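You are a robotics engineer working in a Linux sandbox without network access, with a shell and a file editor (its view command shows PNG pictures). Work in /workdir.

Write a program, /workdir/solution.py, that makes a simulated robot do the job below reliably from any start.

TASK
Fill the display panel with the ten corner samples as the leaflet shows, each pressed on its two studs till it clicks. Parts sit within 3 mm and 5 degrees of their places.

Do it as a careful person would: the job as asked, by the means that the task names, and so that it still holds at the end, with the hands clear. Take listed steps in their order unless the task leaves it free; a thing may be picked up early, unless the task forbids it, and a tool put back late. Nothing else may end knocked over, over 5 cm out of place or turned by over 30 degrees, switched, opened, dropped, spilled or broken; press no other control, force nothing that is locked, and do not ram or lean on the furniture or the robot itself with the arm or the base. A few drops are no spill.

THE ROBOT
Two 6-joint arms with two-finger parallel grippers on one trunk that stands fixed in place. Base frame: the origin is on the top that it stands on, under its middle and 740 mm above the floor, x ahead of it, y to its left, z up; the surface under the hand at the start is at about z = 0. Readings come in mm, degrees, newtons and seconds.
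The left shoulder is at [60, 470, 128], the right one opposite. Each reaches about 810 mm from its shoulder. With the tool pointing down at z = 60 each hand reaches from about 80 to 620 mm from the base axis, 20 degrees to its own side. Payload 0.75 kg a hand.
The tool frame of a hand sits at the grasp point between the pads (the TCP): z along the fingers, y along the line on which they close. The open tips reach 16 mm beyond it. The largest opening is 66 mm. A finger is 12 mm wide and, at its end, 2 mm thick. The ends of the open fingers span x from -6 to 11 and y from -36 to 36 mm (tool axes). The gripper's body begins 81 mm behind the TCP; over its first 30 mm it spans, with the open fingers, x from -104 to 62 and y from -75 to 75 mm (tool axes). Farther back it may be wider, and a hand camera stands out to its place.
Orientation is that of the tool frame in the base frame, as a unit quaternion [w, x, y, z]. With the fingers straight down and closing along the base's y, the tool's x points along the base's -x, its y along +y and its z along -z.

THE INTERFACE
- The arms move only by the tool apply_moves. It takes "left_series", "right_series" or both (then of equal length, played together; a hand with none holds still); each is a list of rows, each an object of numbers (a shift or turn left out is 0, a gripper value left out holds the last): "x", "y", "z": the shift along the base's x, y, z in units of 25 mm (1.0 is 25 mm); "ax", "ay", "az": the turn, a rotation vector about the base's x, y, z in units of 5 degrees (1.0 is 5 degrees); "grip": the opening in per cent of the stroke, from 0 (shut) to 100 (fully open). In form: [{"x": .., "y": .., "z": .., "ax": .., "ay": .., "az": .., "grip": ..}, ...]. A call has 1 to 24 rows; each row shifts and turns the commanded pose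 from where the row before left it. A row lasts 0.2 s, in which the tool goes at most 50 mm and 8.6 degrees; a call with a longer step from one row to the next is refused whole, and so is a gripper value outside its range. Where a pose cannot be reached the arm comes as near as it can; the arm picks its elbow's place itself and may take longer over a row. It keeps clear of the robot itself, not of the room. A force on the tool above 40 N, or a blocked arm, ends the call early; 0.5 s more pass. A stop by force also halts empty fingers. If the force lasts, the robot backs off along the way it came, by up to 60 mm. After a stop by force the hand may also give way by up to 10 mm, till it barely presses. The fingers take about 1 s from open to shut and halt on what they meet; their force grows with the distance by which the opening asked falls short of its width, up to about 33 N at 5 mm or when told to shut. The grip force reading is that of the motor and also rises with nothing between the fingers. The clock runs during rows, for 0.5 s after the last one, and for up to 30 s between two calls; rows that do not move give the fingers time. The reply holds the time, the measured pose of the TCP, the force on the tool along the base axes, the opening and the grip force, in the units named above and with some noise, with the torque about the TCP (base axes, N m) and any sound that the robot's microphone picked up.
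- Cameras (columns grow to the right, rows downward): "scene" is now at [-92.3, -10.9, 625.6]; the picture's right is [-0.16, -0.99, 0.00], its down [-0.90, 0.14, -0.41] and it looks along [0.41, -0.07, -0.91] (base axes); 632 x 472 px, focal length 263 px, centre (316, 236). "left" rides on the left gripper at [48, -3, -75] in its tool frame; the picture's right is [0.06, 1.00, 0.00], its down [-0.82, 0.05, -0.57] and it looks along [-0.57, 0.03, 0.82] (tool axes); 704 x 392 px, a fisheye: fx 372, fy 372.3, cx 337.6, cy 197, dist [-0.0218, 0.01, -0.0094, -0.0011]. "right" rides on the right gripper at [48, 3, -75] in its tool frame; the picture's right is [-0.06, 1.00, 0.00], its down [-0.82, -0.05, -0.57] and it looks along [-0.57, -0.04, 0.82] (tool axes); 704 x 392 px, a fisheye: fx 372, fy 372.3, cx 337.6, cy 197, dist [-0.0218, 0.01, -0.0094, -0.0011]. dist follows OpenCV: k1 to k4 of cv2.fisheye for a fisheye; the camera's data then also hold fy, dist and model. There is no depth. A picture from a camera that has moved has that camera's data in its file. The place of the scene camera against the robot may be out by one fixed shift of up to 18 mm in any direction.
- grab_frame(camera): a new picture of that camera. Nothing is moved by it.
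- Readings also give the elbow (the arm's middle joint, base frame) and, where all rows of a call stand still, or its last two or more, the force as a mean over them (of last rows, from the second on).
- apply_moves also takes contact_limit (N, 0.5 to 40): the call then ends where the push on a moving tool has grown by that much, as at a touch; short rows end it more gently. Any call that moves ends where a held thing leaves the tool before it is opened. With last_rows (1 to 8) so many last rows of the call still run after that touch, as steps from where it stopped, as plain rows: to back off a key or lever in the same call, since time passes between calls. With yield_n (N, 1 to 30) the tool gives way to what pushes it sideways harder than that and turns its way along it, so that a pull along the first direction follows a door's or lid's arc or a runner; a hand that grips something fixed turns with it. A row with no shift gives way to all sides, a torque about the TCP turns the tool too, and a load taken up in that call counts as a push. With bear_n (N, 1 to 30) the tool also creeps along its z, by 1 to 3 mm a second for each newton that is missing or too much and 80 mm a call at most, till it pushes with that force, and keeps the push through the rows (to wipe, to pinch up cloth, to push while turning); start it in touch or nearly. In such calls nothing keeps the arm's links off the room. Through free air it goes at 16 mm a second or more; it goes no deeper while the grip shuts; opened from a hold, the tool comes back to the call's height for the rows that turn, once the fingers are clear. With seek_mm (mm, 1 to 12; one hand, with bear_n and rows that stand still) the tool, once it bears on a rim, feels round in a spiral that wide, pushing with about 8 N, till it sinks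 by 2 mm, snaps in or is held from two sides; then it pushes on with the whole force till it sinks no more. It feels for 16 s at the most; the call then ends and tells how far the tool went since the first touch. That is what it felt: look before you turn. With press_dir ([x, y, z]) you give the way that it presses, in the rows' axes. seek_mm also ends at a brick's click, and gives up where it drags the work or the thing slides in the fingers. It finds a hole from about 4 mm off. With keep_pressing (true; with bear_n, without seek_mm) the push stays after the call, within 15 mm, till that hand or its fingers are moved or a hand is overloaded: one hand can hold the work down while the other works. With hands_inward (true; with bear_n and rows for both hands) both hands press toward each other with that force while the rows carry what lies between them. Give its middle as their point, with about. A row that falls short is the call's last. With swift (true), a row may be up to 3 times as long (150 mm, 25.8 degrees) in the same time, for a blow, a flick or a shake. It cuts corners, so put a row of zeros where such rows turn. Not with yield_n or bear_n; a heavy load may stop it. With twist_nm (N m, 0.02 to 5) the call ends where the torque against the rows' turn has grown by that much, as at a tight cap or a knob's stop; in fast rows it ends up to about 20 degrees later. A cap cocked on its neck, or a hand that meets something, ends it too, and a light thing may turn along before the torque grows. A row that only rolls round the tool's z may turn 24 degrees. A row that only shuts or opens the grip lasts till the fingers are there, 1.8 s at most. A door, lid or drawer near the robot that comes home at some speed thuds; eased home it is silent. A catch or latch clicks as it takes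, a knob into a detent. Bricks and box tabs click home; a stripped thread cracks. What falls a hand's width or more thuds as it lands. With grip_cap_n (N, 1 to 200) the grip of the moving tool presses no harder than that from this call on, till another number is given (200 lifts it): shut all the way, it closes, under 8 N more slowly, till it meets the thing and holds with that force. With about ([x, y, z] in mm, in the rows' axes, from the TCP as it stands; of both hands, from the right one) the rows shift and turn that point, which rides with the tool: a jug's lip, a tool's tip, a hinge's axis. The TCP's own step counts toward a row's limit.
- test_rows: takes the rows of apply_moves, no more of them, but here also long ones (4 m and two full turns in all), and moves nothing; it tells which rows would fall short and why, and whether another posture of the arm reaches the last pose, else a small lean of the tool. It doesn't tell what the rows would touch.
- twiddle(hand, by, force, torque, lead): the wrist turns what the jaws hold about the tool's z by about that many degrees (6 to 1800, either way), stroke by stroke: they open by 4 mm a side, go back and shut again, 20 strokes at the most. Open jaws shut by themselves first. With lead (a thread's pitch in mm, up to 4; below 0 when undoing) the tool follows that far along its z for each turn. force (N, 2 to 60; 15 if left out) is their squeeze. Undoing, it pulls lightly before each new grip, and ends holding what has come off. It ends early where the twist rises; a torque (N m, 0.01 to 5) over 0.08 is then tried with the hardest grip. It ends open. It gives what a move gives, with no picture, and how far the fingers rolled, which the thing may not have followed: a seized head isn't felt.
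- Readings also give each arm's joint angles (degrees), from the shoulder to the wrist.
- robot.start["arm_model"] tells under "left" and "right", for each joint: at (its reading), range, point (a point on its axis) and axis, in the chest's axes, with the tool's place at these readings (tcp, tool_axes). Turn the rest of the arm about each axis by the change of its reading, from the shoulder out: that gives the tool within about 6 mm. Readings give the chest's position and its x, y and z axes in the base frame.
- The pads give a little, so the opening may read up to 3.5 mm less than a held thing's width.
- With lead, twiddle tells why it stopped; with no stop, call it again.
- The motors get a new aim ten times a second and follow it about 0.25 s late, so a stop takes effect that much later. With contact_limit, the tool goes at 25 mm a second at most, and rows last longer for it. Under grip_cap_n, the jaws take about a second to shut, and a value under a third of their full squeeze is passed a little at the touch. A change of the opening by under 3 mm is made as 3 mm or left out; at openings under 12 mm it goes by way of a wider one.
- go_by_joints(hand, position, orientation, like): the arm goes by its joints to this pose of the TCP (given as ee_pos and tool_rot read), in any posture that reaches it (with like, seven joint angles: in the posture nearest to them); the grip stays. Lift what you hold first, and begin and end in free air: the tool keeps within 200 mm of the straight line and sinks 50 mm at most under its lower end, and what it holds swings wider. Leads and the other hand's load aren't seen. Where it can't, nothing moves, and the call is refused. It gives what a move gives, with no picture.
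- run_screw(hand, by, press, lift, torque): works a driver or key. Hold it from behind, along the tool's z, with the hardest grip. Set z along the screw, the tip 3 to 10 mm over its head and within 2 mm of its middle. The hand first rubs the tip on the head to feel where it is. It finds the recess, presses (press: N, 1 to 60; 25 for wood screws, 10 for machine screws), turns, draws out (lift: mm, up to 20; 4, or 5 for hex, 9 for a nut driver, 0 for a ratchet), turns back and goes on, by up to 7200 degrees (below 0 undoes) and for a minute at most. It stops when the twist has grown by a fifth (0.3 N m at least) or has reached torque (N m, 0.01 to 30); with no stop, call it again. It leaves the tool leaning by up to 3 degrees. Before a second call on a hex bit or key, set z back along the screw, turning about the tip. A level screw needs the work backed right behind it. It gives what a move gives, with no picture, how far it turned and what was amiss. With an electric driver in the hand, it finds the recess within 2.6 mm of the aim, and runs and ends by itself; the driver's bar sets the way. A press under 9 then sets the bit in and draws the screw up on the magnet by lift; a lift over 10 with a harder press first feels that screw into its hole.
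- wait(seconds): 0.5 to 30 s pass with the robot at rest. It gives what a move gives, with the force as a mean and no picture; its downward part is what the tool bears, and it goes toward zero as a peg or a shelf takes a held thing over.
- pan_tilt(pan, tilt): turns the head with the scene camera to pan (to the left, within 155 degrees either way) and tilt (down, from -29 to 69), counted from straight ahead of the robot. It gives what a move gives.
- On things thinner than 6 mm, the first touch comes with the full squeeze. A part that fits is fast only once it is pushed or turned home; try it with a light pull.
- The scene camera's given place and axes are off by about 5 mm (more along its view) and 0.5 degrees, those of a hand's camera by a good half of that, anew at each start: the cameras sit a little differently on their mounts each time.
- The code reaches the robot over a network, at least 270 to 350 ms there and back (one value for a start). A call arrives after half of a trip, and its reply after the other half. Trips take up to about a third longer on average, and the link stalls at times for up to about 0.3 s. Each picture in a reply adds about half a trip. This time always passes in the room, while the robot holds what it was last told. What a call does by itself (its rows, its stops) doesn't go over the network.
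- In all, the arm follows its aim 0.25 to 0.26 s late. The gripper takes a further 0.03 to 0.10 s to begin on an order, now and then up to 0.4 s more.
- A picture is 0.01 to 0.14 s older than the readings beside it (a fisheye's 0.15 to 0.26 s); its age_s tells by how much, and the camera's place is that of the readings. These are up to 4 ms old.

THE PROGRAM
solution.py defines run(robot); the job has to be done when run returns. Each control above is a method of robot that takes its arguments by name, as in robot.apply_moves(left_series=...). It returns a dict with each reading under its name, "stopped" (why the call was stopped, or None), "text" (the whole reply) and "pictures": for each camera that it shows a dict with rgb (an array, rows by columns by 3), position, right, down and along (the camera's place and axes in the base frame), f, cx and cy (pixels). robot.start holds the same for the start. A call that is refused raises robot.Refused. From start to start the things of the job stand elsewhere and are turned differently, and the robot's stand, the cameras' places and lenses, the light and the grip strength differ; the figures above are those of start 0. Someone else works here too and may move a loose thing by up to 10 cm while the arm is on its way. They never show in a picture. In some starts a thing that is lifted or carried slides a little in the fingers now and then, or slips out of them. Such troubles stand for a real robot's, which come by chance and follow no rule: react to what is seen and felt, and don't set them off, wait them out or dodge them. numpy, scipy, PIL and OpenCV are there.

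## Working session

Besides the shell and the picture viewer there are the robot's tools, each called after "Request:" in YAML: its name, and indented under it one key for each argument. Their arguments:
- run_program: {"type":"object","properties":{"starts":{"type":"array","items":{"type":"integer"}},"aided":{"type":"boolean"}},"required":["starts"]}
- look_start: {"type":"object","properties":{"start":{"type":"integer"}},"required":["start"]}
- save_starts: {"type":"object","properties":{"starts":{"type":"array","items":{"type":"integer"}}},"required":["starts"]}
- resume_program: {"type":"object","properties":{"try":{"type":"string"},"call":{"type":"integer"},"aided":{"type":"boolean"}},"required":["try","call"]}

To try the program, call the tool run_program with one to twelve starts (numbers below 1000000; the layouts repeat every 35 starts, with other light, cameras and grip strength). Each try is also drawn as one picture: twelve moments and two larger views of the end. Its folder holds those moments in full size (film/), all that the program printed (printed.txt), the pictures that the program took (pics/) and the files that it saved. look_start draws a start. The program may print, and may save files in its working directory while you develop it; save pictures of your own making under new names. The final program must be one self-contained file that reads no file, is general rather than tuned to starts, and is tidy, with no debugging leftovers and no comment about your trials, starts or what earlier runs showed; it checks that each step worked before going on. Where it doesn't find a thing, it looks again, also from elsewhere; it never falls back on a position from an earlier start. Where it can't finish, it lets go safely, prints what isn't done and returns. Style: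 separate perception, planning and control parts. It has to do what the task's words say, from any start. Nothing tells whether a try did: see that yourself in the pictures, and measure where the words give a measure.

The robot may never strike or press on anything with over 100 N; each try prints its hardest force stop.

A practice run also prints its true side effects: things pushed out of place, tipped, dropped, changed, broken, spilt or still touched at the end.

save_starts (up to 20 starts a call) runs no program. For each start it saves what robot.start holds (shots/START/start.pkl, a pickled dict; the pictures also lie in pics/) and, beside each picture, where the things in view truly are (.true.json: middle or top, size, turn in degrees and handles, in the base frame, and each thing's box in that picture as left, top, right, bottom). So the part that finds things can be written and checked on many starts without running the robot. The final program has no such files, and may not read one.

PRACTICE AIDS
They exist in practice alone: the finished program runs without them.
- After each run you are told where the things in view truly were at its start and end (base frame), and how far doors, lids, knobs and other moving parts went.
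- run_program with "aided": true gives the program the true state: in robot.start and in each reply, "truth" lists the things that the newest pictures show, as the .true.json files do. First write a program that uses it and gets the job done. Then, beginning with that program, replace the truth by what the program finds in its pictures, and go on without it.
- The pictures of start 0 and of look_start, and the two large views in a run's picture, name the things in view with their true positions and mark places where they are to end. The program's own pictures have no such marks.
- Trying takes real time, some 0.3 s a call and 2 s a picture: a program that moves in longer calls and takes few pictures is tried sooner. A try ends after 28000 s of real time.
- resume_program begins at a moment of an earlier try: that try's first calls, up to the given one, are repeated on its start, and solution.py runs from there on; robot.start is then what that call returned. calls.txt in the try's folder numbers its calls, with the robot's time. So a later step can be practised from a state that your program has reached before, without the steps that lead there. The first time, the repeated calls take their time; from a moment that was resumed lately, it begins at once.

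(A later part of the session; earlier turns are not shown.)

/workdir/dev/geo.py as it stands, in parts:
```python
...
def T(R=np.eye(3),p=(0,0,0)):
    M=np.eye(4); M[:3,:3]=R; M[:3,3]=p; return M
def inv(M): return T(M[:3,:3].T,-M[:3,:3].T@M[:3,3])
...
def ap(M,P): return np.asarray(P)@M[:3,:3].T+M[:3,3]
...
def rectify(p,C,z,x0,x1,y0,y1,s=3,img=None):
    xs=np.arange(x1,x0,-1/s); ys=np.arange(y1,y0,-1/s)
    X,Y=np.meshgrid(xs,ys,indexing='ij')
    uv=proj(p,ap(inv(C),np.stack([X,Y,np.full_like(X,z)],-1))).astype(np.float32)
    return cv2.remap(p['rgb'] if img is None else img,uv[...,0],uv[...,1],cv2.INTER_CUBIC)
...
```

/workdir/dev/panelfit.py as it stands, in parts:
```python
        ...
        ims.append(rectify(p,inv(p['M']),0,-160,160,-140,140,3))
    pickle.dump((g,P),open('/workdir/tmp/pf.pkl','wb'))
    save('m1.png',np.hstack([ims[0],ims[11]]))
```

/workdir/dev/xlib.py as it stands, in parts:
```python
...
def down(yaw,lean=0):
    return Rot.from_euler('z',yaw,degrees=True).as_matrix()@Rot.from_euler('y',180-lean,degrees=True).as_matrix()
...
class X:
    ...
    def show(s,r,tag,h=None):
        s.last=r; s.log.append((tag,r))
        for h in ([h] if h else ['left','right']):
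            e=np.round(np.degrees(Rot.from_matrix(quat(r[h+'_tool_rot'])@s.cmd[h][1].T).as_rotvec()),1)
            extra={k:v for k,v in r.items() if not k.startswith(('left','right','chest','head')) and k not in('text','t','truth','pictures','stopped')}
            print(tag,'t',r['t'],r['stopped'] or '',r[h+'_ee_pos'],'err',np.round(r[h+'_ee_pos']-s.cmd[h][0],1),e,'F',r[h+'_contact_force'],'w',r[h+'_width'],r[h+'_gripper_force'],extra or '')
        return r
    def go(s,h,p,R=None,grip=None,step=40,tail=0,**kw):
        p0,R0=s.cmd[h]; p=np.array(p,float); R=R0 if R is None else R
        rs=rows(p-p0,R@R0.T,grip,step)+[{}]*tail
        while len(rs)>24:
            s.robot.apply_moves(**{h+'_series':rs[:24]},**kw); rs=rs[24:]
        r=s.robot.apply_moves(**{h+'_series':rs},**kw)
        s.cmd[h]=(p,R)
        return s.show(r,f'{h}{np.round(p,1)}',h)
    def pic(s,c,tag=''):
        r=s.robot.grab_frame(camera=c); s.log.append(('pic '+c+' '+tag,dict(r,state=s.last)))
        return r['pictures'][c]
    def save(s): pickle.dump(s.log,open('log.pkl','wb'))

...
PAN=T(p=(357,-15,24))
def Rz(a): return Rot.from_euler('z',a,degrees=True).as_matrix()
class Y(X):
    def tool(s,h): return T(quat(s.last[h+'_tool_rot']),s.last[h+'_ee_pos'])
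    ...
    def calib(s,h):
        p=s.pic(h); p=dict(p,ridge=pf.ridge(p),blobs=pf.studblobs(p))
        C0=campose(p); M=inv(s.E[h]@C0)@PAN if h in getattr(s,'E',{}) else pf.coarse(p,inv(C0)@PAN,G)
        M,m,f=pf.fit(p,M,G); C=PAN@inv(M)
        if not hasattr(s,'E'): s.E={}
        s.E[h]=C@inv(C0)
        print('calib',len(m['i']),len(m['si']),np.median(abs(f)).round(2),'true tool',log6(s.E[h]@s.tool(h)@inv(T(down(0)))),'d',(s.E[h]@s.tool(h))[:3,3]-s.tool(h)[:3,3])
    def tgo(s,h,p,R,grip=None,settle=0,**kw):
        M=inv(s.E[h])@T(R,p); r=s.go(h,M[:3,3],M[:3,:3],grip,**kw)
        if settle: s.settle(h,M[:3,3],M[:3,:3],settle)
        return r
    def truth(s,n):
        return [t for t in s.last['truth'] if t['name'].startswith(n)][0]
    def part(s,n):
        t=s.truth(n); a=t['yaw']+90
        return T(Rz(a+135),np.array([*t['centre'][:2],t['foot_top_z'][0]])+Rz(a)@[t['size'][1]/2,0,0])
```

```bash
cd /workdir; sed -n 9,44p runs/007*/printed.txt | cut -c1-200
```

```text
right[ 351.9 -221.    11.3] t 15.8  [352.4, -222.9, 25.1] err [ 0.5 -1.9 13.8] [-0.3  1.1 -0.2] F [-7.4, -7.8, 22.9] w 47.9 0.0 
close t 17.2  [352.7, -222.3, 24.8] err [ 0.8 -1.3 13.5] [-0.4  0.8 -0.3] F [-3.8, -5.3, 20.8] w 19.2 32.6 
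{'name': 'red corner sample', 'centre': [357.0, -242.0, 18.0], 'size': [107.0, 68.0, 18.0], 'yaw': -76.0, 'tilt': 0, 'foot_top_z': [9.0, 27.0]}
right[ 352.8 -223.6   82.9] t 19.4  [348.6, -225.3, 77.0] err [-4.2 -1.7 -5.9] [-1.9  2.4 -0. ] F [0.1, -0.4, -3.0] w 19.2 32.4 
right[302.  -62.9  83.5] t 21.2  [298.8, -67.0, 84.4] err [-3.2 -4.1  0.9] [-1.1  1.3  0.1] F [-2.0, -4.5, -0.4] w 19.2 32.6 
right[305.2 -58.9  82.5] t 22.5  [302.0, -62.2, 83.1] err [-3.2 -3.3  0.6] [-1.3  1.9  0. ] F [-2.7, -3.8, 0.1] w 19.2 33.1 
calib 71 6 0.11 true tool [302.96 -65.51  86.44   0.32   0.85 134.96] d [ 0.96 -3.31  3.34]
right[305.6 -58.9  53.2] t 24.1  [304.5, -59.8, 58.4] err [-1.1 -0.9  5.2] [-0.9  1.  -0. ] F [0.6, 0.8, 1.2] w 19.2 32.6 
right[306.8 -58.   47.9] t 25.4  [306.2, -59.4, 51.3] err [-0.6 -1.4  3.4] [-1.1  1.5 -0. ] F [1.0, 0.3, 0.8] w 19.2 33.4 
right[306.2 -57.5  49.8] t 26.6  [305.9, -59.9, 49.7] err [-0.3 -2.4 -0.1] [-1.2  2.   0. ] F [0.6, 0.1, 0.3] w 19.2 32.8 
right[305.9 -56.5  53.2] t 27.9  [305.9, -59.2, 49.3] err [-0.  -2.7 -3.9] [-1.4  1.9 -0. ] F [2.3, 1.8, -0.2] w 19.2 33.2 
calib 40 5 0.1 true tool [306.75 -62.41  52.78  -0.09   0.13 135.07] d [ 0.85 -3.21  3.48]
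{'name': 'red corner sample', 'centre': [307.0, -79.0, 43.0], 'size': [107.0, 68.0, 18.0], 'yaw': -89.0, 'tilt': 0, 'foot_top_z': [33.0, 52.0]}
right[306.2 -59.6  53. ] t 29.5  [303.2, -62.9, 52.2] err [-3.  -3.3 -0.8] [-1.   1.5  0.1] F [-1.2, -3.3, -0.8] w 19.2 32.9 
right[309.2 -56.3  53.8] t 30.8  [306.6, -60.9, 53.2] err [-2.6 -4.6 -0.6] [-1.6  2.   0.2] F [-2.2, -3.3, -0.1] w 19.2 32.9 
right[308.8 -55.   53.6] t 32.0  [308.8, -57.2, 52.5] err [ 0.  -2.2 -1.1] [-1.2  1.9 -0.2] F [2.4, 2.2, 1.1] w 19.2 32.4 
right[306.2 -57.4  54.1] t 33.3  [306.5, -59.6, 49.8] err [ 0.3 -2.2 -4.3] [-1.3  1.8 -0.3] F [1.8, 2.2, -0.6] w 19.2 32.3 
calib 45 5 0.11 true tool [307.26 -62.71  53.14  -0.09   0.07 134.95] d [ 0.76 -3.11  3.34]
{'name': 'red corner sample', 'centre': [307.0, -79.0, 43.0], 'size': [107.0, 68.0, 18.0], 'yaw': -90.0, 'tilt': 0, 'foot_top_z': [34.0, 53.0]} [303.4 -79.   27. ]
right[306.2 -57.4  52.1] t 35.5  [306.4, -59.8, 49.8] err [ 0.2 -2.4 -2.3] [-1.4  1.8 -0.3] F [2.2, 0.8, -0.5] w 19.2 32.9 
       [307.0, -79.0, 43.0] -90.0 0 [34.0, 53.0]
right[306.2 -57.4  50.1] t 37.0  [306.5, -59.6, 49.7] err [ 0.3 -2.2 -0.4] [-1.3  1.8 -0.3] F [1.2, 2.3, 1.0] w 19.2 33.2 
       [307.0, -79.0, 43.0] -90.0 0 [34.0, 52.0]
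right[306.2 -57.4  48.1] t 38.5  [306.7, -59.2, 49.2] err [ 0.5 -1.8  1.1] [-1.2  1.8 -0.3] F [-0.3, 1.7, 0.7] w 19.2 32.8 
       [307.0, -79.0, 42.0] -90.0 1 [33.0, 52.0]
calib 44 5 0.13 true tool [307.61 -62.32  52.52  -0.09  -0.07 134.96] d [ 0.91 -3.12  3.32]
right[306.2 -57.4  46.1] t 40.5  [306.6, -59.6, 47.6] err [ 0.4 -2.2  1.5] [-1.2  1.8 -0.3] F [0.0, -0.7, -0.2] w 19.2 32.8 
       [307.0, -79.0, 41.0] -90.0 1 [31.0, 51.0]
right[306.2 -57.4  44.1] t 41.9  [306.8, -59.0, 47.5] err [ 0.6 -1.6  3.4] [-0.9  1.6 -0.3] F [1.5, 0.9, 1.4] w 19.2 33.0 
       [308.0, -79.0, 41.0] -90.0 1 [31.0, 50.0]
right[306.2 -57.4  42.1] t 43.4  [306.7, -59.0, 46.6] err [ 0.5 -1.6  4.5] [-0.9  1.6 -0.3] F [1.7, 0.9, 5.0] w 19.2 32.8 
       [307.0, -79.0, 40.0] -90.0 1 [30.0, 50.0]
calib 40 5 0.1 true tool [307.46 -62.44  50.05  -0.19  -0.44 135.03] d [ 0.76 -3.44  3.45]
right[306.2 -57.4  40.1] t 45.5  [306.8, -58.9, 46.1] err [ 0.6 -1.5  6. ] [-0.9  1.4 -0.3] F [-0.7, -0.3, 10.2] w 19.2 32.7 
       [307.0, -79.0, 40.0] -90.0 0 [30.0, 49.0]
right[306.2 -57.4  38.1] t 47.0  [306.8, -58.9, 46.1] err [ 0.6 -1.5  8. ] [-0.9  1.4 -0.3] F [0.7, -1.8, 13.1] w 19.2 32.9 
```

```bash
cd /workdir; cat runs/007*/calls.txt | sed -n 8,24p | tr '\n' ';'; cat > solution.py <<'E'
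import sys; sys.path.insert(0,'/workdir/dev')
from xlib import *
def run(robot):
    x=Y(robot); h='right'
    import xlib; xlib.PAN[2,3]=27
    x.go('left',[250,330,250],down(0))
    x.go(h,[300,-80,110],down(0),tail=2); x.calib(h)
    P=x.part('red'); yaw=np.degrees(np.arctan2(P[1,0],P[0,0]))
    g=ap(P,[33,10,22]); R=down(yaw)
    x.tgo(h,g+[0,0,40],R,75,settle=1)
    x.tgo(h,g,R,75,settle=1)
    x.show(robot.apply_moves(right_series=[{'grip':0}]),'close',h); x.pic(h); print(x.truth('red'))
    x.tgo(h,g+[0,0,60],R,tail=2)
    Q=T(Rz(135),ap(PAN,[131-150-.6,-64,0]))
    g=ap(Q,[33,10,22])
    x.tgo(h,g+[0,0,40],down(135),settle=1); x.calib(h)
    x.tgo(h,g+[0,0,10],down(135),settle=1); x.calib(h); print(x.truth('red'))
    for k in range(6):
        x.show(robot.wait(seconds=1),'wait',h)
        e=np.array([303.4,-79])-x.truth('red')['centre'][:2]; print(x.truth('red'))
        if abs(e).max()<.7: break
        x.go(h,x.cmd[h][0]+np.r_[e,0],tail=2)
    x.calib(h)
    for k in range(12):
        x.go(h,x.cmd[h][0]-[0,0,2.5],tail=2); t=x.truth('red'); print('      ',t['centre'],t['yaw'],t['tilt'],t['foot_top_z'])
        if k%3==2: x.calib(h)
        if 'click' in x.last['text']: print(x.last['text']); break
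    x.show(robot.apply_moves(right_series=[{'grip':50}]),'open',h); print(x.truth('red'))
    x.go(h,x.cmd[h][0]+[0,0,60],tail=2); x.calib(h); print(x.truth('red'))
    x.save()
E
```

```text
8 14.5 s apply_moves;9 15.8 s apply_moves;10 17.2 s apply_moves;11 17.6 s grab_frame;12 19.4 s apply_moves;13 21.2 s apply_moves;14 22.5 s apply_moves;15 22.8 s grab_frame;16 24.1 s apply_moves;17 25.4 s apply_moves;18 26.6 s apply_moves;19 27.9 s apply_moves;20 28.3 s grab_frame;21 29.5 s apply_moves;22 30.8 s apply_moves;23 32.0 s apply_moves;24 33.3 s apply_moves;
```

Request:
run_program:
  starts: [0]
  aided: true

```text
start 0: the program ran to its end; ended at 61 s after 43 calls; force stops 0; side effects: none; picture: runs/008_start0/film.png
truly, at the start (base frame, mm): gold corner sample middle [452.0, 347.0, 19.0], turned 98.0 degrees; black corner sample middle [464.0, 210.0, 18.0], turned -89.0 degrees; red corner sample middle [358.0, -240.0, 18.0], turned -77.0 degrees; white corner sample middle [358.0, 210.0, 18.0], turned -91.0 degrees; green corner sample middle [253.0, -240.0, 18.0], turned -92.0 degrees; blue corner sample middle [202.0, -476.0, 14.0], turned 124.0 degrees; silver corner sample middle [509.0, -399.0, 18.0], turned 51.0 degrees; brown corner sample middle [92.0, 172.0, 10.0], turned -32.0 degrees; pink corner sample middle [289.0, 346.0, 18.0], turned -75.0 degrees; orange corner sample middle [463.0, -240.0, 18.0], turned -76.0 degrees; display panel middle [357.0, -15.0, 20.0], turned -90.0 degrees; sample job board middle [357.0, -15.0, 5.0], turned -90.0 degrees; leaflet middle [649.0, -1.0, 133.0], turned -90.0 degrees; yellow shirt middle [424.0, 509.0, 36.0], its own corners (two of the hem, then the upper outer ends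) [[319.0, 494.0, 6.0], [408.0, 469.0, 6.0], [493.0, 448.0, 12.0], [353.0, 565.0, 5.0]], the middle of its top edge [525.0, 559.0, 12.0], 21% lying open; shirt tray middle [422.0, 505.0, 45.0], turned -90.0 degrees
truly, at the end (base frame, mm): gold corner sample middle [452.0, 347.0, 19.0], turned 98.0 degrees; black corner sample middle [464.0, 210.0, 18.0], turned -89.0 degrees; red corner sample middle [307.0, -75.0, 39.0], turned -90.0 degrees; white corner sample middle [358.0, 210.0, 18.0], turned -91.0 degrees; green corner sample middle [254.0, -240.0, 18.0], turned -92.0 degrees; blue corner sample middle [202.0, -476.0, 14.0], turned 124.0 degrees; silver corner sample middle [509.0, -399.0, 18.0], turned 51.0 degrees; brown corner sample middle [92.0, 172.0, 10.0], turned -32.0 degrees; pink corner sample middle [289.0, 346.0, 18.0], turned -75.0 degrees; orange corner sample middle [463.0, -240.0, 18.0], turned -76.0 degrees; display panel middle [357.0, -14.0, 20.0], turned -90.0 degrees; sample job board middle [357.0, -15.0, 5.0], turned -90.0 degrees; yellow shirt middle [424.0, 509.0, 36.0], its own corners (two of the hem, then the upper outer ends) [[319.0, 494.0, 6.0], [408.0, 469.0, 6.0], [493.0, 448.0, 12.0], [353.0, 565.0, 5.0]], the middle of its top edge [525.0, 559.0, 12.0], 21% lying open; shirt tray middle [422.0, 505.0, 45.0], turned -90.0 degrees; leaflet middle [649.0, -1.0, 133.0], turned -90.0 degrees
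0.34  51.     0.35  -0.33 135.15] d [ 0.55 -3.24  3.5 ]
right[302.5 -55.4  39.5] t 42.7  [302.2, -57.0, 46.5] err [-0.3 -1.6  7. ] [-0.5  1.2  0. ] F [0.8, 0.4, 5.1] w 19.2 33.1 
       [303.0, -78.0, 40.0] -90.0 1 [30.0, 49.0]
right[302.5 -55.4  37. ] t 44.1  [302.3, -56.9, 46.0] err [-0.2 -1.5  9. ] [-0.4  1.2 -0.1] F [-1.1, -1.8, 11.9] w 19.2 33.0 
       [304.0, -77.0, 40.0] -90.0 0 [30.0, 49.0]
right[302.5 -55.4  34.5] t 45.6  [302.4, -56.8, 46.0] err [-0.1 -1.4 11.5] [-0.4  1.2 -0.1] F [-1.6, -3.9, 15.3] w 19.2 33.2 
       [304.0, -77.0, 40.0] -90.0 0 [30.0, 49.0]
calib 48 6 0.14 true tool [303.11 -60.05  49.4    0.35  -0.63 135.02] d [ 0.71 -3.25  3.4 ]
right[302.5 -55.4  32. ] t 47.7  [302.9, -56.4, 45.8] err [ 0.4 -1.  13.8] [-0.3  1.   0. ] F [-2.8, -3.1, 17.7] w 19.2 33.2 
       [304.0, -77.0, 40.0] -90.0 0 [30.0, 49.0]
right[302.5 -55.4  29.5] t 49.1  [302.9, -56.3, 45.7] err [ 0.4 -0.9 16.2] [-0.1  0.9  0. ] F [-2.3, -5.9, 20.1] w 19.2 33.0 
       [304.0, -76.0, 40.0] -90.0 0 [30.0, 49.0]
right[302.5 -55.4  27. ] t 50.6  [303.2, -55.6, 45.6] err [ 0.7 -0.2 18.6] [0.1 0.7 0. ] F [-3.2, -6.0, 22.0] w 19.2 32.6 
       [305.0, -76.0, 39.0] -90.0 0 [30.0, 49.0]
calib 50 6 0.19 true tool [303.66 -59.23  49.13   0.09  -1.56 135.19] d [ 0.46 -3.63  3.53]
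right[302.5 -55.4  24.5] t 52.7  [303.3, -55.4, 45.5] err [ 0.8 -0.  21. ] [0.4 0.7 0. ] F [-3.5, -6.6, 24.4] w 19.2 33.1 
       [305.0, -76.0, 39.0] -90.0 0 [30.0, 49.0]
right[302.5 -55.4  22. ] t 54.1  [303.8, -54.6, 45.1] err [ 1.3  0.8 23.1] [0.5 0.5 0. ] F [-3.6, -7.5, 26.3] w 19.2 32.8 
       [305.0, -75.0, 39.0] -90.0 1 [30.0, 49.0]
right[302.5 -55.4  19.5] t 55.6  [304.0, -54.6, 44.4] err [ 1.5  0.8 24.9] [0.8 0.4 0.1] F [-5.7, -7.7, 26.1] w 19.6 32.4 
       [306.0, -75.0, 39.0] -90.0 3 [29.0, 50.0]
calib 58 6 0.17 true tool [304.29 -58.6   47.87   0.1   -2.35 135.33] d [ 0.29 -4.    3.47]
open t 58.5  [304.0, -54.5, 44.4] err [ 1.5  0.9 24.9] [0.7 0.3 0.1] F [-0.1, -0.2, -0.3] w 33.6 0.1 
{'name': 'red corner sample', 'centre': [307.0, -75.0, 39.0], 'size': [107.0, 68.0, 18.0], 'yaw': -90.0, 'tilt': 8, 'foot_top_z': [25.0, 52.0]}
right[302.5 -55.4  79.5] t 60.1  [299.9, -60.1, 67.0] err [ -2.6  -4.7 -12.5] [-2.3  2.3  0.1] F [0.0, 0.9, -3.7] w 33.6 0.2 
calib 67 6 0.13 true tool [300.59 -64.07  70.44   0.71   2.17 135.15] d [ 0.69 -3.97  3.44]
{'name': 'red corner sample', 'centre': [307.0, -75.0, 39.0], 'size': [107.0, 68.0, 18.0], 'yaw': -90.0, 'tilt': 8, 'foot_top_z': [25.0, 52.0]}
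```

```bash
cd /workdir; sed -n 12,70p runs/008*/printed.txt | cut -c1-200
```

```text
right[305.3 -58.4  84.1] t 20.1  [303.6, -62.3, 86.2] err [-1.7 -3.9  2.1] [-1.1  1.8  0.1] F [-0.3, -2.3, 0.3] w 19.2 32.9 
calib 61 6 0.09 true tool [304.61 -65.78  89.38  -0.07   0.69 134.99] d [ 1.01 -3.48  3.18]
right[305.5 -58.7  55.9] t 21.8  [303.8, -60.0, 62.2] err [-1.7 -1.3  6.3] [-1.   1.2  0. ] F [0.0, -0.9, 0.5] w 19.2 33.1 
right[307.3 -57.4  49.5] t 23.0  [306.0, -58.4, 54.4] err [-1.3 -1.   4.9] [-0.8  1.5  0.1] F [1.2, 0.5, 0.6] w 19.2 33.6 
calib 50 6 0.11 true tool [306.83 -61.71  58.08   0.48   0.01 135.23] d [ 0.83 -3.31  3.68]
{'name': 'red corner sample', 'centre': [307.0, -79.0, 48.0], 'size': [107.0, 68.0, 18.0], 'yaw': -90.0, 'tilt': 1, 'foot_top_z': [38.0, 57.0]}
wait t 25.5  [305.7, -59.0, 53.1] err [-1.6 -1.6  3.6] [-0.9  1.5  0.1] F [-0.2, 0.9, 1.1] w 19.2 32.8 
{'name': 'red corner sample', 'centre': [307.0, -80.0, 46.0], 'size': [107.0, 68.0, 18.0], 'yaw': -90.0, 'tilt': 1, 'foot_top_z': [37.0, 56.0]}
right[303.7 -56.4  49.5] t 27.0  [303.5, -58.6, 52.1] err [-0.2 -2.2  2.6] [-0.9  1.5  0. ] F [1.2, 1.1, 0.5] w 19.2 33.1 
wait t 28.9  [303.4, -58.8, 51.8] err [-0.3 -2.4  2.3] [-0.9  1.5  0. ] F [1.2, 1.3, 0.7] w 19.2 33.0 
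{'name': 'red corner sample', 'centre': [305.0, -79.0, 45.0], 'size': [107.0, 68.0, 18.0], 'yaw': -90.0, 'tilt': 1, 'foot_top_z': [35.0, 55.0]}
right[302.1 -56.4  49.5] t 30.4  [301.8, -58.8, 50.4] err [-0.3 -2.4  0.9] [-1.1  1.6  0. ] F [2.0, 3.1, 0.4] w 19.2 33.3 
wait t 32.3  [301.6, -59.0, 50.2] err [-0.5 -2.6  0.7] [-1.1  1.6  0. ] F [1.2, 1.5, 0.3] w 19.2 33.1 
{'name': 'red corner sample', 'centre': [303.0, -80.0, 43.0], 'size': [107.0, 68.0, 18.0], 'yaw': -90.0, 'tilt': 1, 'foot_top_z': [34.0, 53.0]}
right[302.5 -55.4  49.5] t 33.8  [301.0, -59.0, 49.7] err [-1.5 -3.6  0.2] [-1.1  1.6  0. ] F [-0.1, -0.6, 0.1] w 19.2 32.7 
wait t 35.6  [301.0, -59.0, 49.7] err [-1.5 -3.6  0.2] [-1.1  1.6  0. ] F [-0.7, -1.3, 0.5] w 19.2 32.8 
{'name': 'red corner sample', 'centre': [303.0, -79.0, 43.0], 'size': [107.0, 68.0, 18.0], 'yaw': -90.0, 'tilt': 0, 'foot_top_z': [34.0, 53.0]}
calib 52 6 0.16 true tool [301.87 -62.31  52.95   0.49   0.36 135.1 ] d [ 0.87 -3.31  3.25]
right[302.5 -55.4  47. ] t 37.7  [301.7, -58.1, 49.8] err [-0.8 -2.7  2.8] [-0.9  1.5  0. ] F [0.0, -1.3, 0.0] w 19.2 33.4 
       [303.0, -79.0, 43.0] -90.0 1 [34.0, 53.0]
right[302.5 -55.4  44.5] t 39.1  [302.1, -57.4, 49.1] err [-0.4 -2.   4.6] [-0.7  1.3  0. ] F [1.2, 1.0, 0.6] w 19.2 32.9 
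       [303.0, -78.0, 42.0] -90.0 1 [33.0, 52.0]
right[302.5 -55.4  42. ] t 40.6  [302.0, -57.1, 47.5] err [-0.5 -1.7  5.5] [-0.6  1.3  0. ] F [0.4, 0.7, 1.5] w 19.2 32.5 
       [303.0, -78.0, 41.0] -90.0 1 [31.0, 50.0]
calib 45 6 0.15 true tool [302.55 -60.34  51.     0.35  -0.33 135.15] d [ 0.55 -3.24  3.5 ]
right[302.5 -55.4  39.5] t 42.7  [302.2, -57.0, 46.5] err [-0.3 -1.6  7. ] [-0.5  1.2  0. ] F [0.8, 0.4, 5.1] w 19.2 33.1 
       [303.0, -78.0, 40.0] -90.0 1 [30.0, 49.0]
right[302.5 -55.4  37. ] t 44.1  [302.3, -56.9, 46.0] err [-0.2 -1.5  9. ] [-0.4  1.2 -0.1] F [-1.1, -1.8, 11.9] w 19.2 33.0 
       [304.0, -77.0, 40.0] -90.0 0 [30.0, 49.0]
right[302.5 -55.4  34.5] t 45.6  [302.4, -56.8, 46.0] err [-0.1 -1.4 11.5] [-0.4  1.2 -0.1] F [-1.6, -3.9, 15.3] w 19.2 33.2 
       [304.0, -77.0, 40.0] -90.0 0 [30.0, 49.0]
calib 48 6 0.14 true tool [303.11 -60.05  49.4    0.35  -0.63 135.02] d [ 0.71 -3.25  3.4 ]
right[302.5 -55.4  32. ] t 47.7  [302.9, -56.4, 45.8] err [ 0.4 -1.  13.8] [-0.3  1.   0. ] F [-2.8, -3.1, 17.7] w 19.2 33.2 
       [304.0, -77.0, 40.0] -90.0 0 [30.0, 49.0]
right[302.5 -55.4  29.5] t 49.1  [302.9, -56.3, 45.7] err [ 0.4 -0.9 16.2] [-0.1  0.9  0. ] F [-2.3, -5.9, 20.1] w 19.2 33.0 
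       [304.0, -76.0, 40.0] -90.0 0 [30.0, 49.0]
right[302.5 -55.4  27. ] t 50.6  [303.2, -55.6, 45.6] err [ 0.7 -0.2 18.6] [0.1 0.7 0. ] F [-3.2, -6.0, 22.0] w 19.2 32.6 
       [305.0, -76.0, 39.0] -90.0 0 [30.0, 49.0]
calib 50 6 0.19 true tool [303.66 -59.23  49.13   0.09  -1.56 135.19] d [ 0.46 -3.63  3.53]
right[302.5 -55.4  24.5] t 52.7  [303.3, -55.4, 45.5] err [ 0.8 -0.  21. ] [0.4 0.7 0. ] F [-3.5, -6.6, 24.4] w 19.2 33.1 
       [305.0, -76.0, 39.0] -90.0 0 [30.0, 49.0]
right[302.5 -55.4  22. ] t 54.1  [303.8, -54.6, 45.1] err [ 1.3  0.8 23.1] [0.5 0.5 0. ] F [-3.6, -7.5, 26.3] w 19.2 32.8 
       [305.0, -75.0, 39.0] -90.0 1 [30.0, 49.0]
right[302.5 -55.4  19.5] t 55.6  [304.0, -54.6, 44.4] err [ 1.5  0.8 24.9] [0.8 0.4 0.1] F [-5.7, -7.7, 26.1] w 19.6 32.4 
       [306.0, -75.0, 39.0] -90.0 3 [29.0, 50.0]
calib 58 6 0.17 true tool [304.29 -58.6   47.87   0.1   -2.35 135.33] d [ 0.29 -4.    3.47]
open t 58.5  [304.0, -54.5, 44.4] err [ 1.5  0.9 24.9] [0.7 0.3 0.1] F [-0.1, -0.2, -0.3] w 33.6 0.1 
{'name': 'red corner sample', 'centre': [307.0, -75.0, 39.0], 'size': [107.0, 68.0, 18.0], 'yaw': -90.0, 'tilt': 8, 'foot_top_z': [25.0, 52.0]}
right[302.5 -55.4  79.5] t 60.1  [299.9, -60.1, 67.0] err [ -2.6  -4.7 -12.5] [-2.3  2.3  0.1] F [0.0, 0.9, -3.7] w 33.6 0.2 
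calib 67 6 0.13 true tool [300.59 -64.07  70.44   0.71   2.17 135.15] d [ 0.69 -3.97  3.44]
{'name': 'red corner sample', 'centre': [307.0, -75.0, 39.0], 'size': [107.0, 68.0, 18.0], 'yaw': -90.0, 'tilt': 8, 'foot_top_z': [25.0, 52.0]}
```

```bash
cd /workdir/dev; python3 - <<'E'
from geo import *
g,P=pickle.load(open('/workdir/tmp/pf.pkl','rb'))
a=rectify(P[1],inv(P[1]['M']),0,100,170,-150,150,5)
b=rectify(P[6],inv(P[6]['M']),0,-170,-100,-150,150,5)
c=rectify(P[11],inv(P[11]['M']),0,100,170,-150,150,5)
for im,x1 in((a,170),(b,-100),(c,170)):
    for x in range(x1-70,x1,10): cv2.putText(im,str(x),(0,(x1-x)*5),0,.5,(255,255,0)); cv2.line(im,(30,(x1-x)*5),(1500,(x1-x)*5),(0,255,255),1)
    for y in (-135,-130,130,135): cv2.line(im,((150-y)*5,0),((150-y)*5,30),(0,255,255),1)
save('m1.png',np.vstack([a,c,b]))
E
```

```text
(no output)
```

View /workdir/tmp/m1.png

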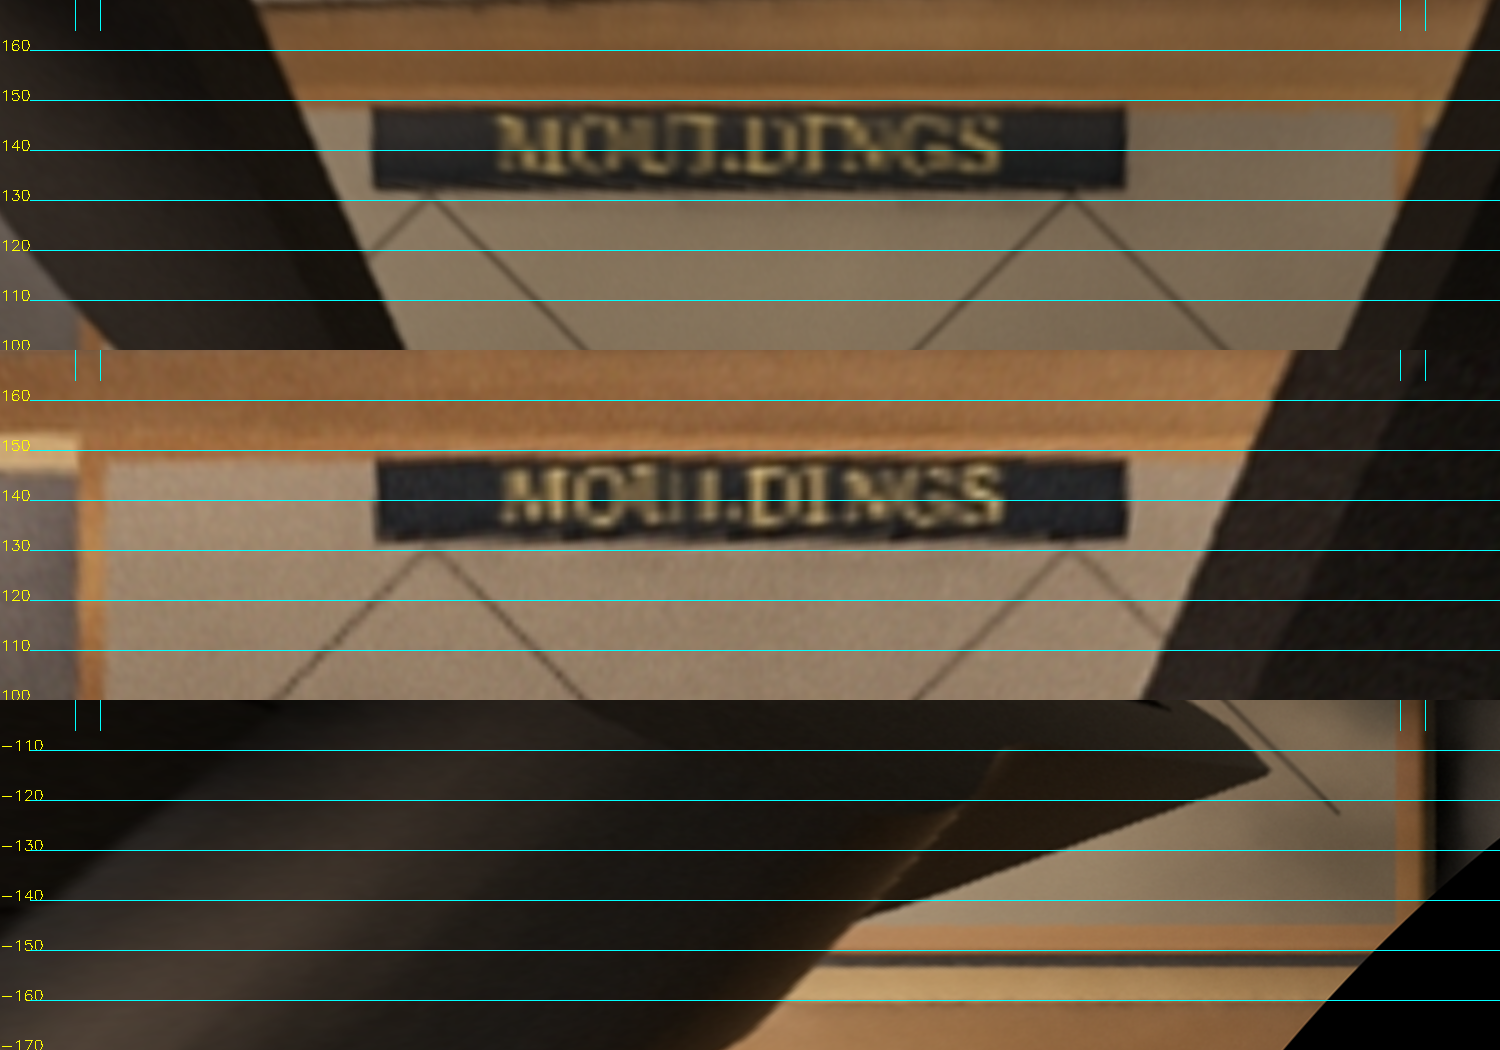

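```bash
cd /workdir; grep -n "35.6\|36.0" runs/008*/calls.txt; cat > solution.py <<'E'
import sys; sys.path.insert(0,'/workdir/dev')
from xlib import *
def run(robot):
    x=Y(robot); h='right'
    import xlib; xlib.PAN[:3,3]=[355.3,-14.5,27]
    x.calib(h)
    r=x.show(robot.apply_moves(right_series=[{}]*6,bear_n=20,seek_mm=4,press_dir=[0,0,-1]),'seek',h); print(r['text'][-700:]); print(x.truth('red'))
    x.calib(h)
    x.show(robot.apply_moves(right_series=[{'grip':50}]),'open',h); print(x.truth('red'))
    x.go(h,x.cmd[h][0]+[0,0,40],tail=2); x.calib(h); print(x.truth('red'))
    x.save()
E
```

```text
23:23 35.6 s wait
```

Request:
resume_program:
  try: "runs/008_start0"
  call: 23
  aided: true

```text
start 0: the program ran to its end; ended at 50 s after 6 calls; force stops 0; side effects: none; picture: runs/009_start0/film.png
truly, at the start (base frame, mm): gold corner sample middle [452.0, 347.0, 19.0], turned 98.0 degrees; black corner sample middle [464.0, 210.0, 18.0], turned -89.0 degrees; red corner sample middle [358.0, -240.0, 18.0], turned -77.0 degrees; white corner sample middle [358.0, 210.0, 18.0], turned -91.0 degrees; green corner sample middle [253.0, -240.0, 18.0], turned -92.0 degrees; blue corner sample middle [202.0, -476.0, 14.0], turned 124.0 degrees; silver corner sample middle [509.0, -399.0, 18.0], turned 51.0 degrees; brown corner sample middle [92.0, 172.0, 10.0], turned -32.0 degrees; pink corner sample middle [289.0, 346.0, 18.0], turned -75.0 degrees; orange corner sample middle [463.0, -240.0, 18.0], turned -76.0 degrees; display panel middle [357.0, -15.0, 20.0], turned -90.0 degrees; sample job board middle [357.0, -15.0, 5.0], turned -90.0 degrees; leaflet middle [649.0, -1.0, 133.0], turned -90.0 degrees; yellow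 shirt middle [424.0, 509.0, 36.0], its own corners (two of the hem, then the upper outer ends) [[319.0, 494.0, 6.0], [408.0, 469.0, 6.0], [493.0, 448.0, 12.0], [353.0, 565.0, 5.0]], the middle of its top edge [525.0, 559.0, 12.0], 21% lying open; shirt tray middle [422.0, 505.0, 45.0], turned -90.0 degrees
truly, at the end (base frame, mm): gold corner sample middle [452.0, 347.0, 19.0], turned 98.0 degrees; black corner sample middle [464.0, 210.0, 18.0], turned -89.0 degrees; red corner sample middle [300.0, -79.0, 34.0], turned -90.0 degrees; white corner sample middle [358.0, 210.0, 18.0], turned -91.0 degrees; green corner sample middle [253.0, -240.0, 18.0], turned -92.0 degrees; blue corner sample middle [202.0, -476.0, 14.0], turned 124.0 degrees; silver corner sample middle [509.0, -399.0, 18.0], turned 51.0 degrees; brown corner sample middle [92.0, 172.0, 10.0], turned -32.0 degrees; pink corner sample middle [289.0, 346.0, 18.0], turned -75.0 degrees; orange corner sample middle [463.0, -240.0, 18.0], turned -76.0 degrees; display panel middle [357.0, -15.0, 20.0], turned -90.0 degrees; sample job board middle [357.0, -15.0, 5.0], turned -90.0 degrees; yellow shirt middle [424.0, 509.0, 36.0], its own corners (two of the hem, then the upper outer ends) [[319.0, 494.0, 6.0], [408.0, 469.0, 6.0], [493.0, 448.0, 12.0], [353.0, 565.0, 5.0]], the middle of its top edge [525.0, 559.0, 12.0], 21% lying open; shirt tray middle [422.0, 505.0, 45.0], turned -90.0 degrees; leaflet middle [649.0, -1.0, 133.0], turned -90.0 degrees
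calib 52 6 0.14 true tool [300.55 -61.49  53.24   0.49   0.47 135.1 ] d [-0.55 -2.69  3.34]
seek t 45.3 stopped in row 6 (right hand): it sank and bears again, or is held from two sides; the commanded pose is now the measured one [299.3, -59.2, 41.0] err [-1.8 -0.4 -8.9] [ 1.4 -0.6  0.3] F [-0.8, -0.3, 2.1] w 19.2 33.1 {'the right tool went since the first touch': [-3.5, -2.5, -5.1], 'stopped in row 6 (right hand)': 'it sank and bears again, or is held from two sides; the commanded pose is now the measured one'}
99.3, -59.2, 41.0]
right_tool_rot: [-0.015, 0.925, -0.38, -0.013]
right_contact_force: [-0.8, -0.3, 2.1]
right_mean force: [-0.57, -0.36, 8.61]
right_torque: [0.03, -0.01, -0.01]
right_width: 19.2
right_gripper_force: 33.1
right_joint angles: [59.1, 28.7, 0.0, 85.4, 1.9, 64.6, -77.0]
right_elbow: [160.9, -301.9, 363.2]
right joints allow a turn about the tool's z of: [250.0, -90.0]
the right tool went since the first touch: [-3.5, -2.5, -5.1]
chest position: [0.0, -0.0, 128.1]
chest axes: [[1.0, 0.0, 0.0], [0.0, 1.0, 0.0], [0.0, 0.0, 1.0]]
head pan, tilt: [-9.2, 65.7]
stopped in row 6 (right hand): it sank and bears again, or is held from two sides; the commanded pose is now the measured one
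{'name': 'red corner sample', 'centre': [300.0, -79.0, 35.0], 'size': [107.0, 68.0, 18.0], 'yaw': -90.0, 'tilt': 1, 'foot_top_z': [25.0, 45.0]}
calib 40 5 0.13 true tool [298.35 -62.08  44.27   0.55  -1.42 135.51] d [-0.95 -2.88  3.27]
open t 47.3  [299.5, -59.0, 41.2] err [-1.6 -0.2 -8.7] [ 1.4 -0.6  0.3] F [0.3, 0.6, 0.2] w 33.2 0.0 
{'name': 'red corner sample', 'centre': [300.0, -79.0, 34.0], 'size': [107.0, 68.0, 18.0], 'yaw': -90.0, 'tilt': 0, 'foot_top_z': [25.0, 43.0]}
right[301.1 -58.8  89.9] t 49.0  [297.6, -61.4, 70.2] err [ -3.5  -2.6 -19.7] [0.1 0.2 0.4] F [0.6, -0.2, -2.7] w 33.2 0.2 
calib 72 7 0.12 true tool [296.96 -64.14  73.37   0.73   0.57 135.41] d [-0.64 -2.74  3.17]
{'name': 'red corner sample', 'centre': [300.0, -79.0, 34.0], 'size': [107.0, 68.0, 18.0], 'yaw': -90.0, 'tilt': 0, 'foot_top_z': [25.0, 43.0]}
```

```bash
cd /workdir; python3 - <<'E'
import pickle
L=pickle.load(open('runs/009_start0/log.pkl','rb'))
for t,r in L:
    print(t,[k for k in r if not k.startswith(('left_','right_'))], 'click' in r['text'], 'sound' in r['text'])
E
cat runs/009*/calls.txt | tail -7
cat > solution.py <<'E'
import sys; sys.path.insert(0,'/workdir/dev')
from xlib import *
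def run(robot):
    x=Y(robot); h='right'
    import xlib; xlib.PAN[:3,3]=[355.3,-14.5,25]
    for k in range(12):
        x.go(h,x.cmd[h][0]-[0,0,2.5],tail=2); t=x.truth('red'); print('      ',t['centre'],t['yaw'],t['tilt'],t['foot_top_z'])
        if 'click' in x.last['text']: print(x.last['text']); break
    x.go(h,x.tool(h)[:3,3],tail=2)
    for k in range(6):
        x.go(h,x.cmd[h][0]+[0,0,2.5],tail=2); t=x.truth('red'); print('      ',t['centre'],t['yaw'],t['tilt'],t['foot_top_z'])
    x.save()
E
```

```text
pic right  ['stopped', 'text', 'taken', 'truth', 'pictures', 'state'] False False
seek ['stopped', 'text', 't', "right joints allow a turn about the tool's z of", 'the right tool went since the first touch', 'chest position', 'chest axes', 'head pan, tilt', 'stopped in row 6 (right hand)', 'truth', 'pictures'] False False
pic right  ['stopped', 'text', 'taken', 'truth', 'pictures', 'state'] False False
open ['stopped', 'text', 't', "right joints allow a turn about the tool's z of", 'chest position', 'chest axes', 'head pan, tilt', 'truth', 'pictures'] False False
right[301.1 -58.8  89.9] ['stopped', 'text', 't', "right joints allow a turn about the tool's z of", 'chest position', 'chest axes', 'head pan, tilt', 'truth', 'pictures'] False False
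pic right  ['stopped', 'text', 'taken', 'truth', 'pictures', 'state'] False False
23 35.6 s wait
24 35.9 s grab_frame
25 45.3 s apply_moves
26 45.6 s grab_frame
27 47.3 s apply_moves
28 49.0 s apply_moves
29 49.3 s grab_frame
```

Request:
resume_program:
  try: "runs/009_start0"
  call: 25
  aided: true

```text
start 0: the program ran to its end; ended at 73 s after 19 calls; force stops 1, the hardest at 44 N; side effects: sample red is still touched; picture: runs/010_start0/film.png
truly, at the start (base frame, mm): gold corner sample middle [452.0, 347.0, 19.0], turned 98.0 degrees; black corner sample middle [464.0, 210.0, 18.0], turned -89.0 degrees; red corner sample middle [358.0, -240.0, 18.0], turned -77.0 degrees; white corner sample middle [358.0, 210.0, 18.0], turned -91.0 degrees; green corner sample middle [253.0, -240.0, 18.0], turned -92.0 degrees; blue corner sample middle [202.0, -476.0, 14.0], turned 124.0 degrees; silver corner sample middle [509.0, -399.0, 18.0], turned 51.0 degrees; brown corner sample middle [92.0, 172.0, 10.0], turned -32.0 degrees; pink corner sample middle [289.0, 346.0, 18.0], turned -75.0 degrees; orange corner sample middle [463.0, -240.0, 18.0], turned -76.0 degrees; display panel middle [357.0, -15.0, 20.0], turned -90.0 degrees; sample job board middle [357.0, -15.0, 5.0], turned -90.0 degrees; leaflet middle [649.0, -1.0, 133.0], turned -90.0 degrees; yellow shirt middle [424.0, 509.0, 36.0], its own corners (two of the hem, then the upper outer ends) [[319.0, 494.0, 6.0], [408.0, 469.0, 6.0], [493.0, 448.0, 12.0], [353.0, 565.0, 5.0]], the middle of its top edge [525.0, 559.0, 12.0], 21% lying open; shirt tray middle [422.0, 505.0, 45.0], turned -90.0 degrees
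truly, at the end (base frame, mm): gold corner sample middle [452.0, 347.0, 19.0], turned 98.0 degrees; black corner sample middle [464.0, 210.0, 18.0], turned -89.0 degrees; red corner sample middle [301.0, -78.0, 66.0], turned -90.0 degrees; white corner sample middle [358.0, 210.0, 18.0], turned -91.0 degrees; green corner sample middle [254.0, -240.0, 18.0], turned -92.0 degrees; blue corner sample middle [202.0, -476.0, 14.0], turned 124.0 degrees; silver corner sample middle [509.0, -399.0, 18.0], turned 51.0 degrees; brown corner sample middle [92.0, 172.0, 10.0], turned -32.0 degrees; pink corner sample middle [289.0, 346.0, 18.0], turned -75.0 degrees; orange corner sample middle [463.0, -239.0, 18.0], turned -76.0 degrees; display panel middle [358.0, -14.0, 20.0], turned -90.0 degrees; sample job board middle [357.0, -15.0, 5.0], turned -90.0 degrees; yellow shirt middle [424.0, 509.0, 36.0], its own corners (two of the hem, then the upper outer ends) [[319.0, 494.0, 6.0], [408.0, 469.0, 6.0], [493.0, 448.0, 12.0], [353.0, 565.0, 5.0]], the middle of its top edge [525.0, 559.0, 12.0], 21% lying open; shirt tray middle [422.0, 505.0, 45.0], turned -90.0 degrees; leaflet middle [649.0, -1.0, 133.0], turned -90.0 degrees
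1 22.5] [ 0.8 -0.6 -0.3] F [-7.3, -12.0, 31.2] w 19.2 33.3 
       [301.0, -78.0, 35.0] -90.0 1 [25.0, 44.0]
right[299.1 -59.2  16. ] t 59.8  [300.1, -58.1, 40.8] err [ 1.   1.1 24.8] [ 0.9 -0.6 -0.3] F [-8.1, -13.4, 34.8] w 19.2 33.0 
       [301.0, -78.0, 35.0] -90.0 1 [25.0, 44.0]
right[299.1 -59.2  13.5] t 61.0 stopped in row 2 (right hand): the force on the tool passed its limit at 44 N (the readings are from after the stop); the commanded pose is now the measured one [300.0, -58.0, 41.1] err [ 0.9  1.2 27.6] [ 1.  -0.6 -0.3] F [-0.2, 0.8, 5.2] w 19.2 32.8 {'stops so far': '1, the hardest at 44 N', 'stopped in row 2 (right hand)': 'the force on the tool passed its limit at 44 N (the readings are from after the stop); the commanded pose is now the measured one'}
       [301.0, -78.0, 35.0] -90.0 1 [25.0, 44.0]
right[299.1 -59.2  11. ] t 62.4  [300.1, -58.0, 41.2] err [ 1.   1.2 30.2] [ 1.  -0.6 -0.3] F [-1.9, -4.2, 2.7] w 19.2 33.0 {'stops so far': '1, the hardest at 44 N'}
       [301.0, -78.0, 35.0] -90.0 1 [25.0, 45.0]
right[300.1 -58.   41.2] t 63.9  [299.3, -58.7, 58.0] err [-0.8 -0.7 16.8] [-0.3 -0.  -0.3] F [0.0, 0.9, -2.7] w 19.2 32.7 {'stops so far': '1, the hardest at 44 N'}
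right[300.1 -58.   43.7] t 65.3  [299.8, -58.0, 59.9] err [-0.3  0.  16.2] [-0.2 -0.1 -0.3] F [-0.1, 0.3, -2.7] w 19.2 33.1 {'stops so far': '1, the hardest at 44 N'}
       [301.0, -78.0, 54.0] -90.0 1 [44.0, 64.0]
right[300.1 -58.   46.2] t 66.8  [300.2, -57.7, 62.5] err [ 0.1  0.3 16.3] [-0.3 -0.  -0.1] F [-0.3, 0.2, -2.3] w 19.2 33.4 {'stops so far': '1, the hardest at 44 N'}
       [301.0, -78.0, 56.0] -90.0 1 [46.0, 67.0]
right[300.1 -58.   48.7] t 68.2  [299.8, -58.2, 64.8] err [-0.3 -0.2 16.1] [-0.3 -0.  -0.1] F [0.8, 1.4, -2.8] w 19.2 32.9 {'stops so far': '1, the hardest at 44 N'}
       [301.0, -78.0, 59.0] -90.0 1 [48.0, 69.0]
right[300.1 -58.   51.2] t 69.6  [300.2, -57.4, 68.0] err [ 0.1  0.6 16.8] [-0.1 -0.1 -0.1] F [0.8, 1.0, -2.0] w 19.2 33.2 {'stops so far': '1, the hardest at 44 N'}
       [302.0, -78.0, 62.0] -90.0 1 [52.0, 72.0]
right[300.1 -58.   53.7] t 71.1  [299.8, -57.8, 69.7] err [-0.3  0.2 16. ] [-0.3 -0.  -0.1] F [0.4, 0.4, -3.1] w 19.2 32.9 {'stops so far': '1, the hardest at 44 N'}
       [301.0, -78.0, 64.0] -90.0 1 [53.0, 74.0]
right[300.1 -58.   56.2] t 72.5  [299.8, -57.8, 72.1] err [-0.3  0.2 15.9] [-0.3 -0.  -0.1] F [0.3, 0.4, -3.3] w 19.2 32.8 {'stops so far': '1, the hardest at 44 N'}
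       [301.0, -78.0, 66.0] -90.0 1 [56.0, 76.0]
```

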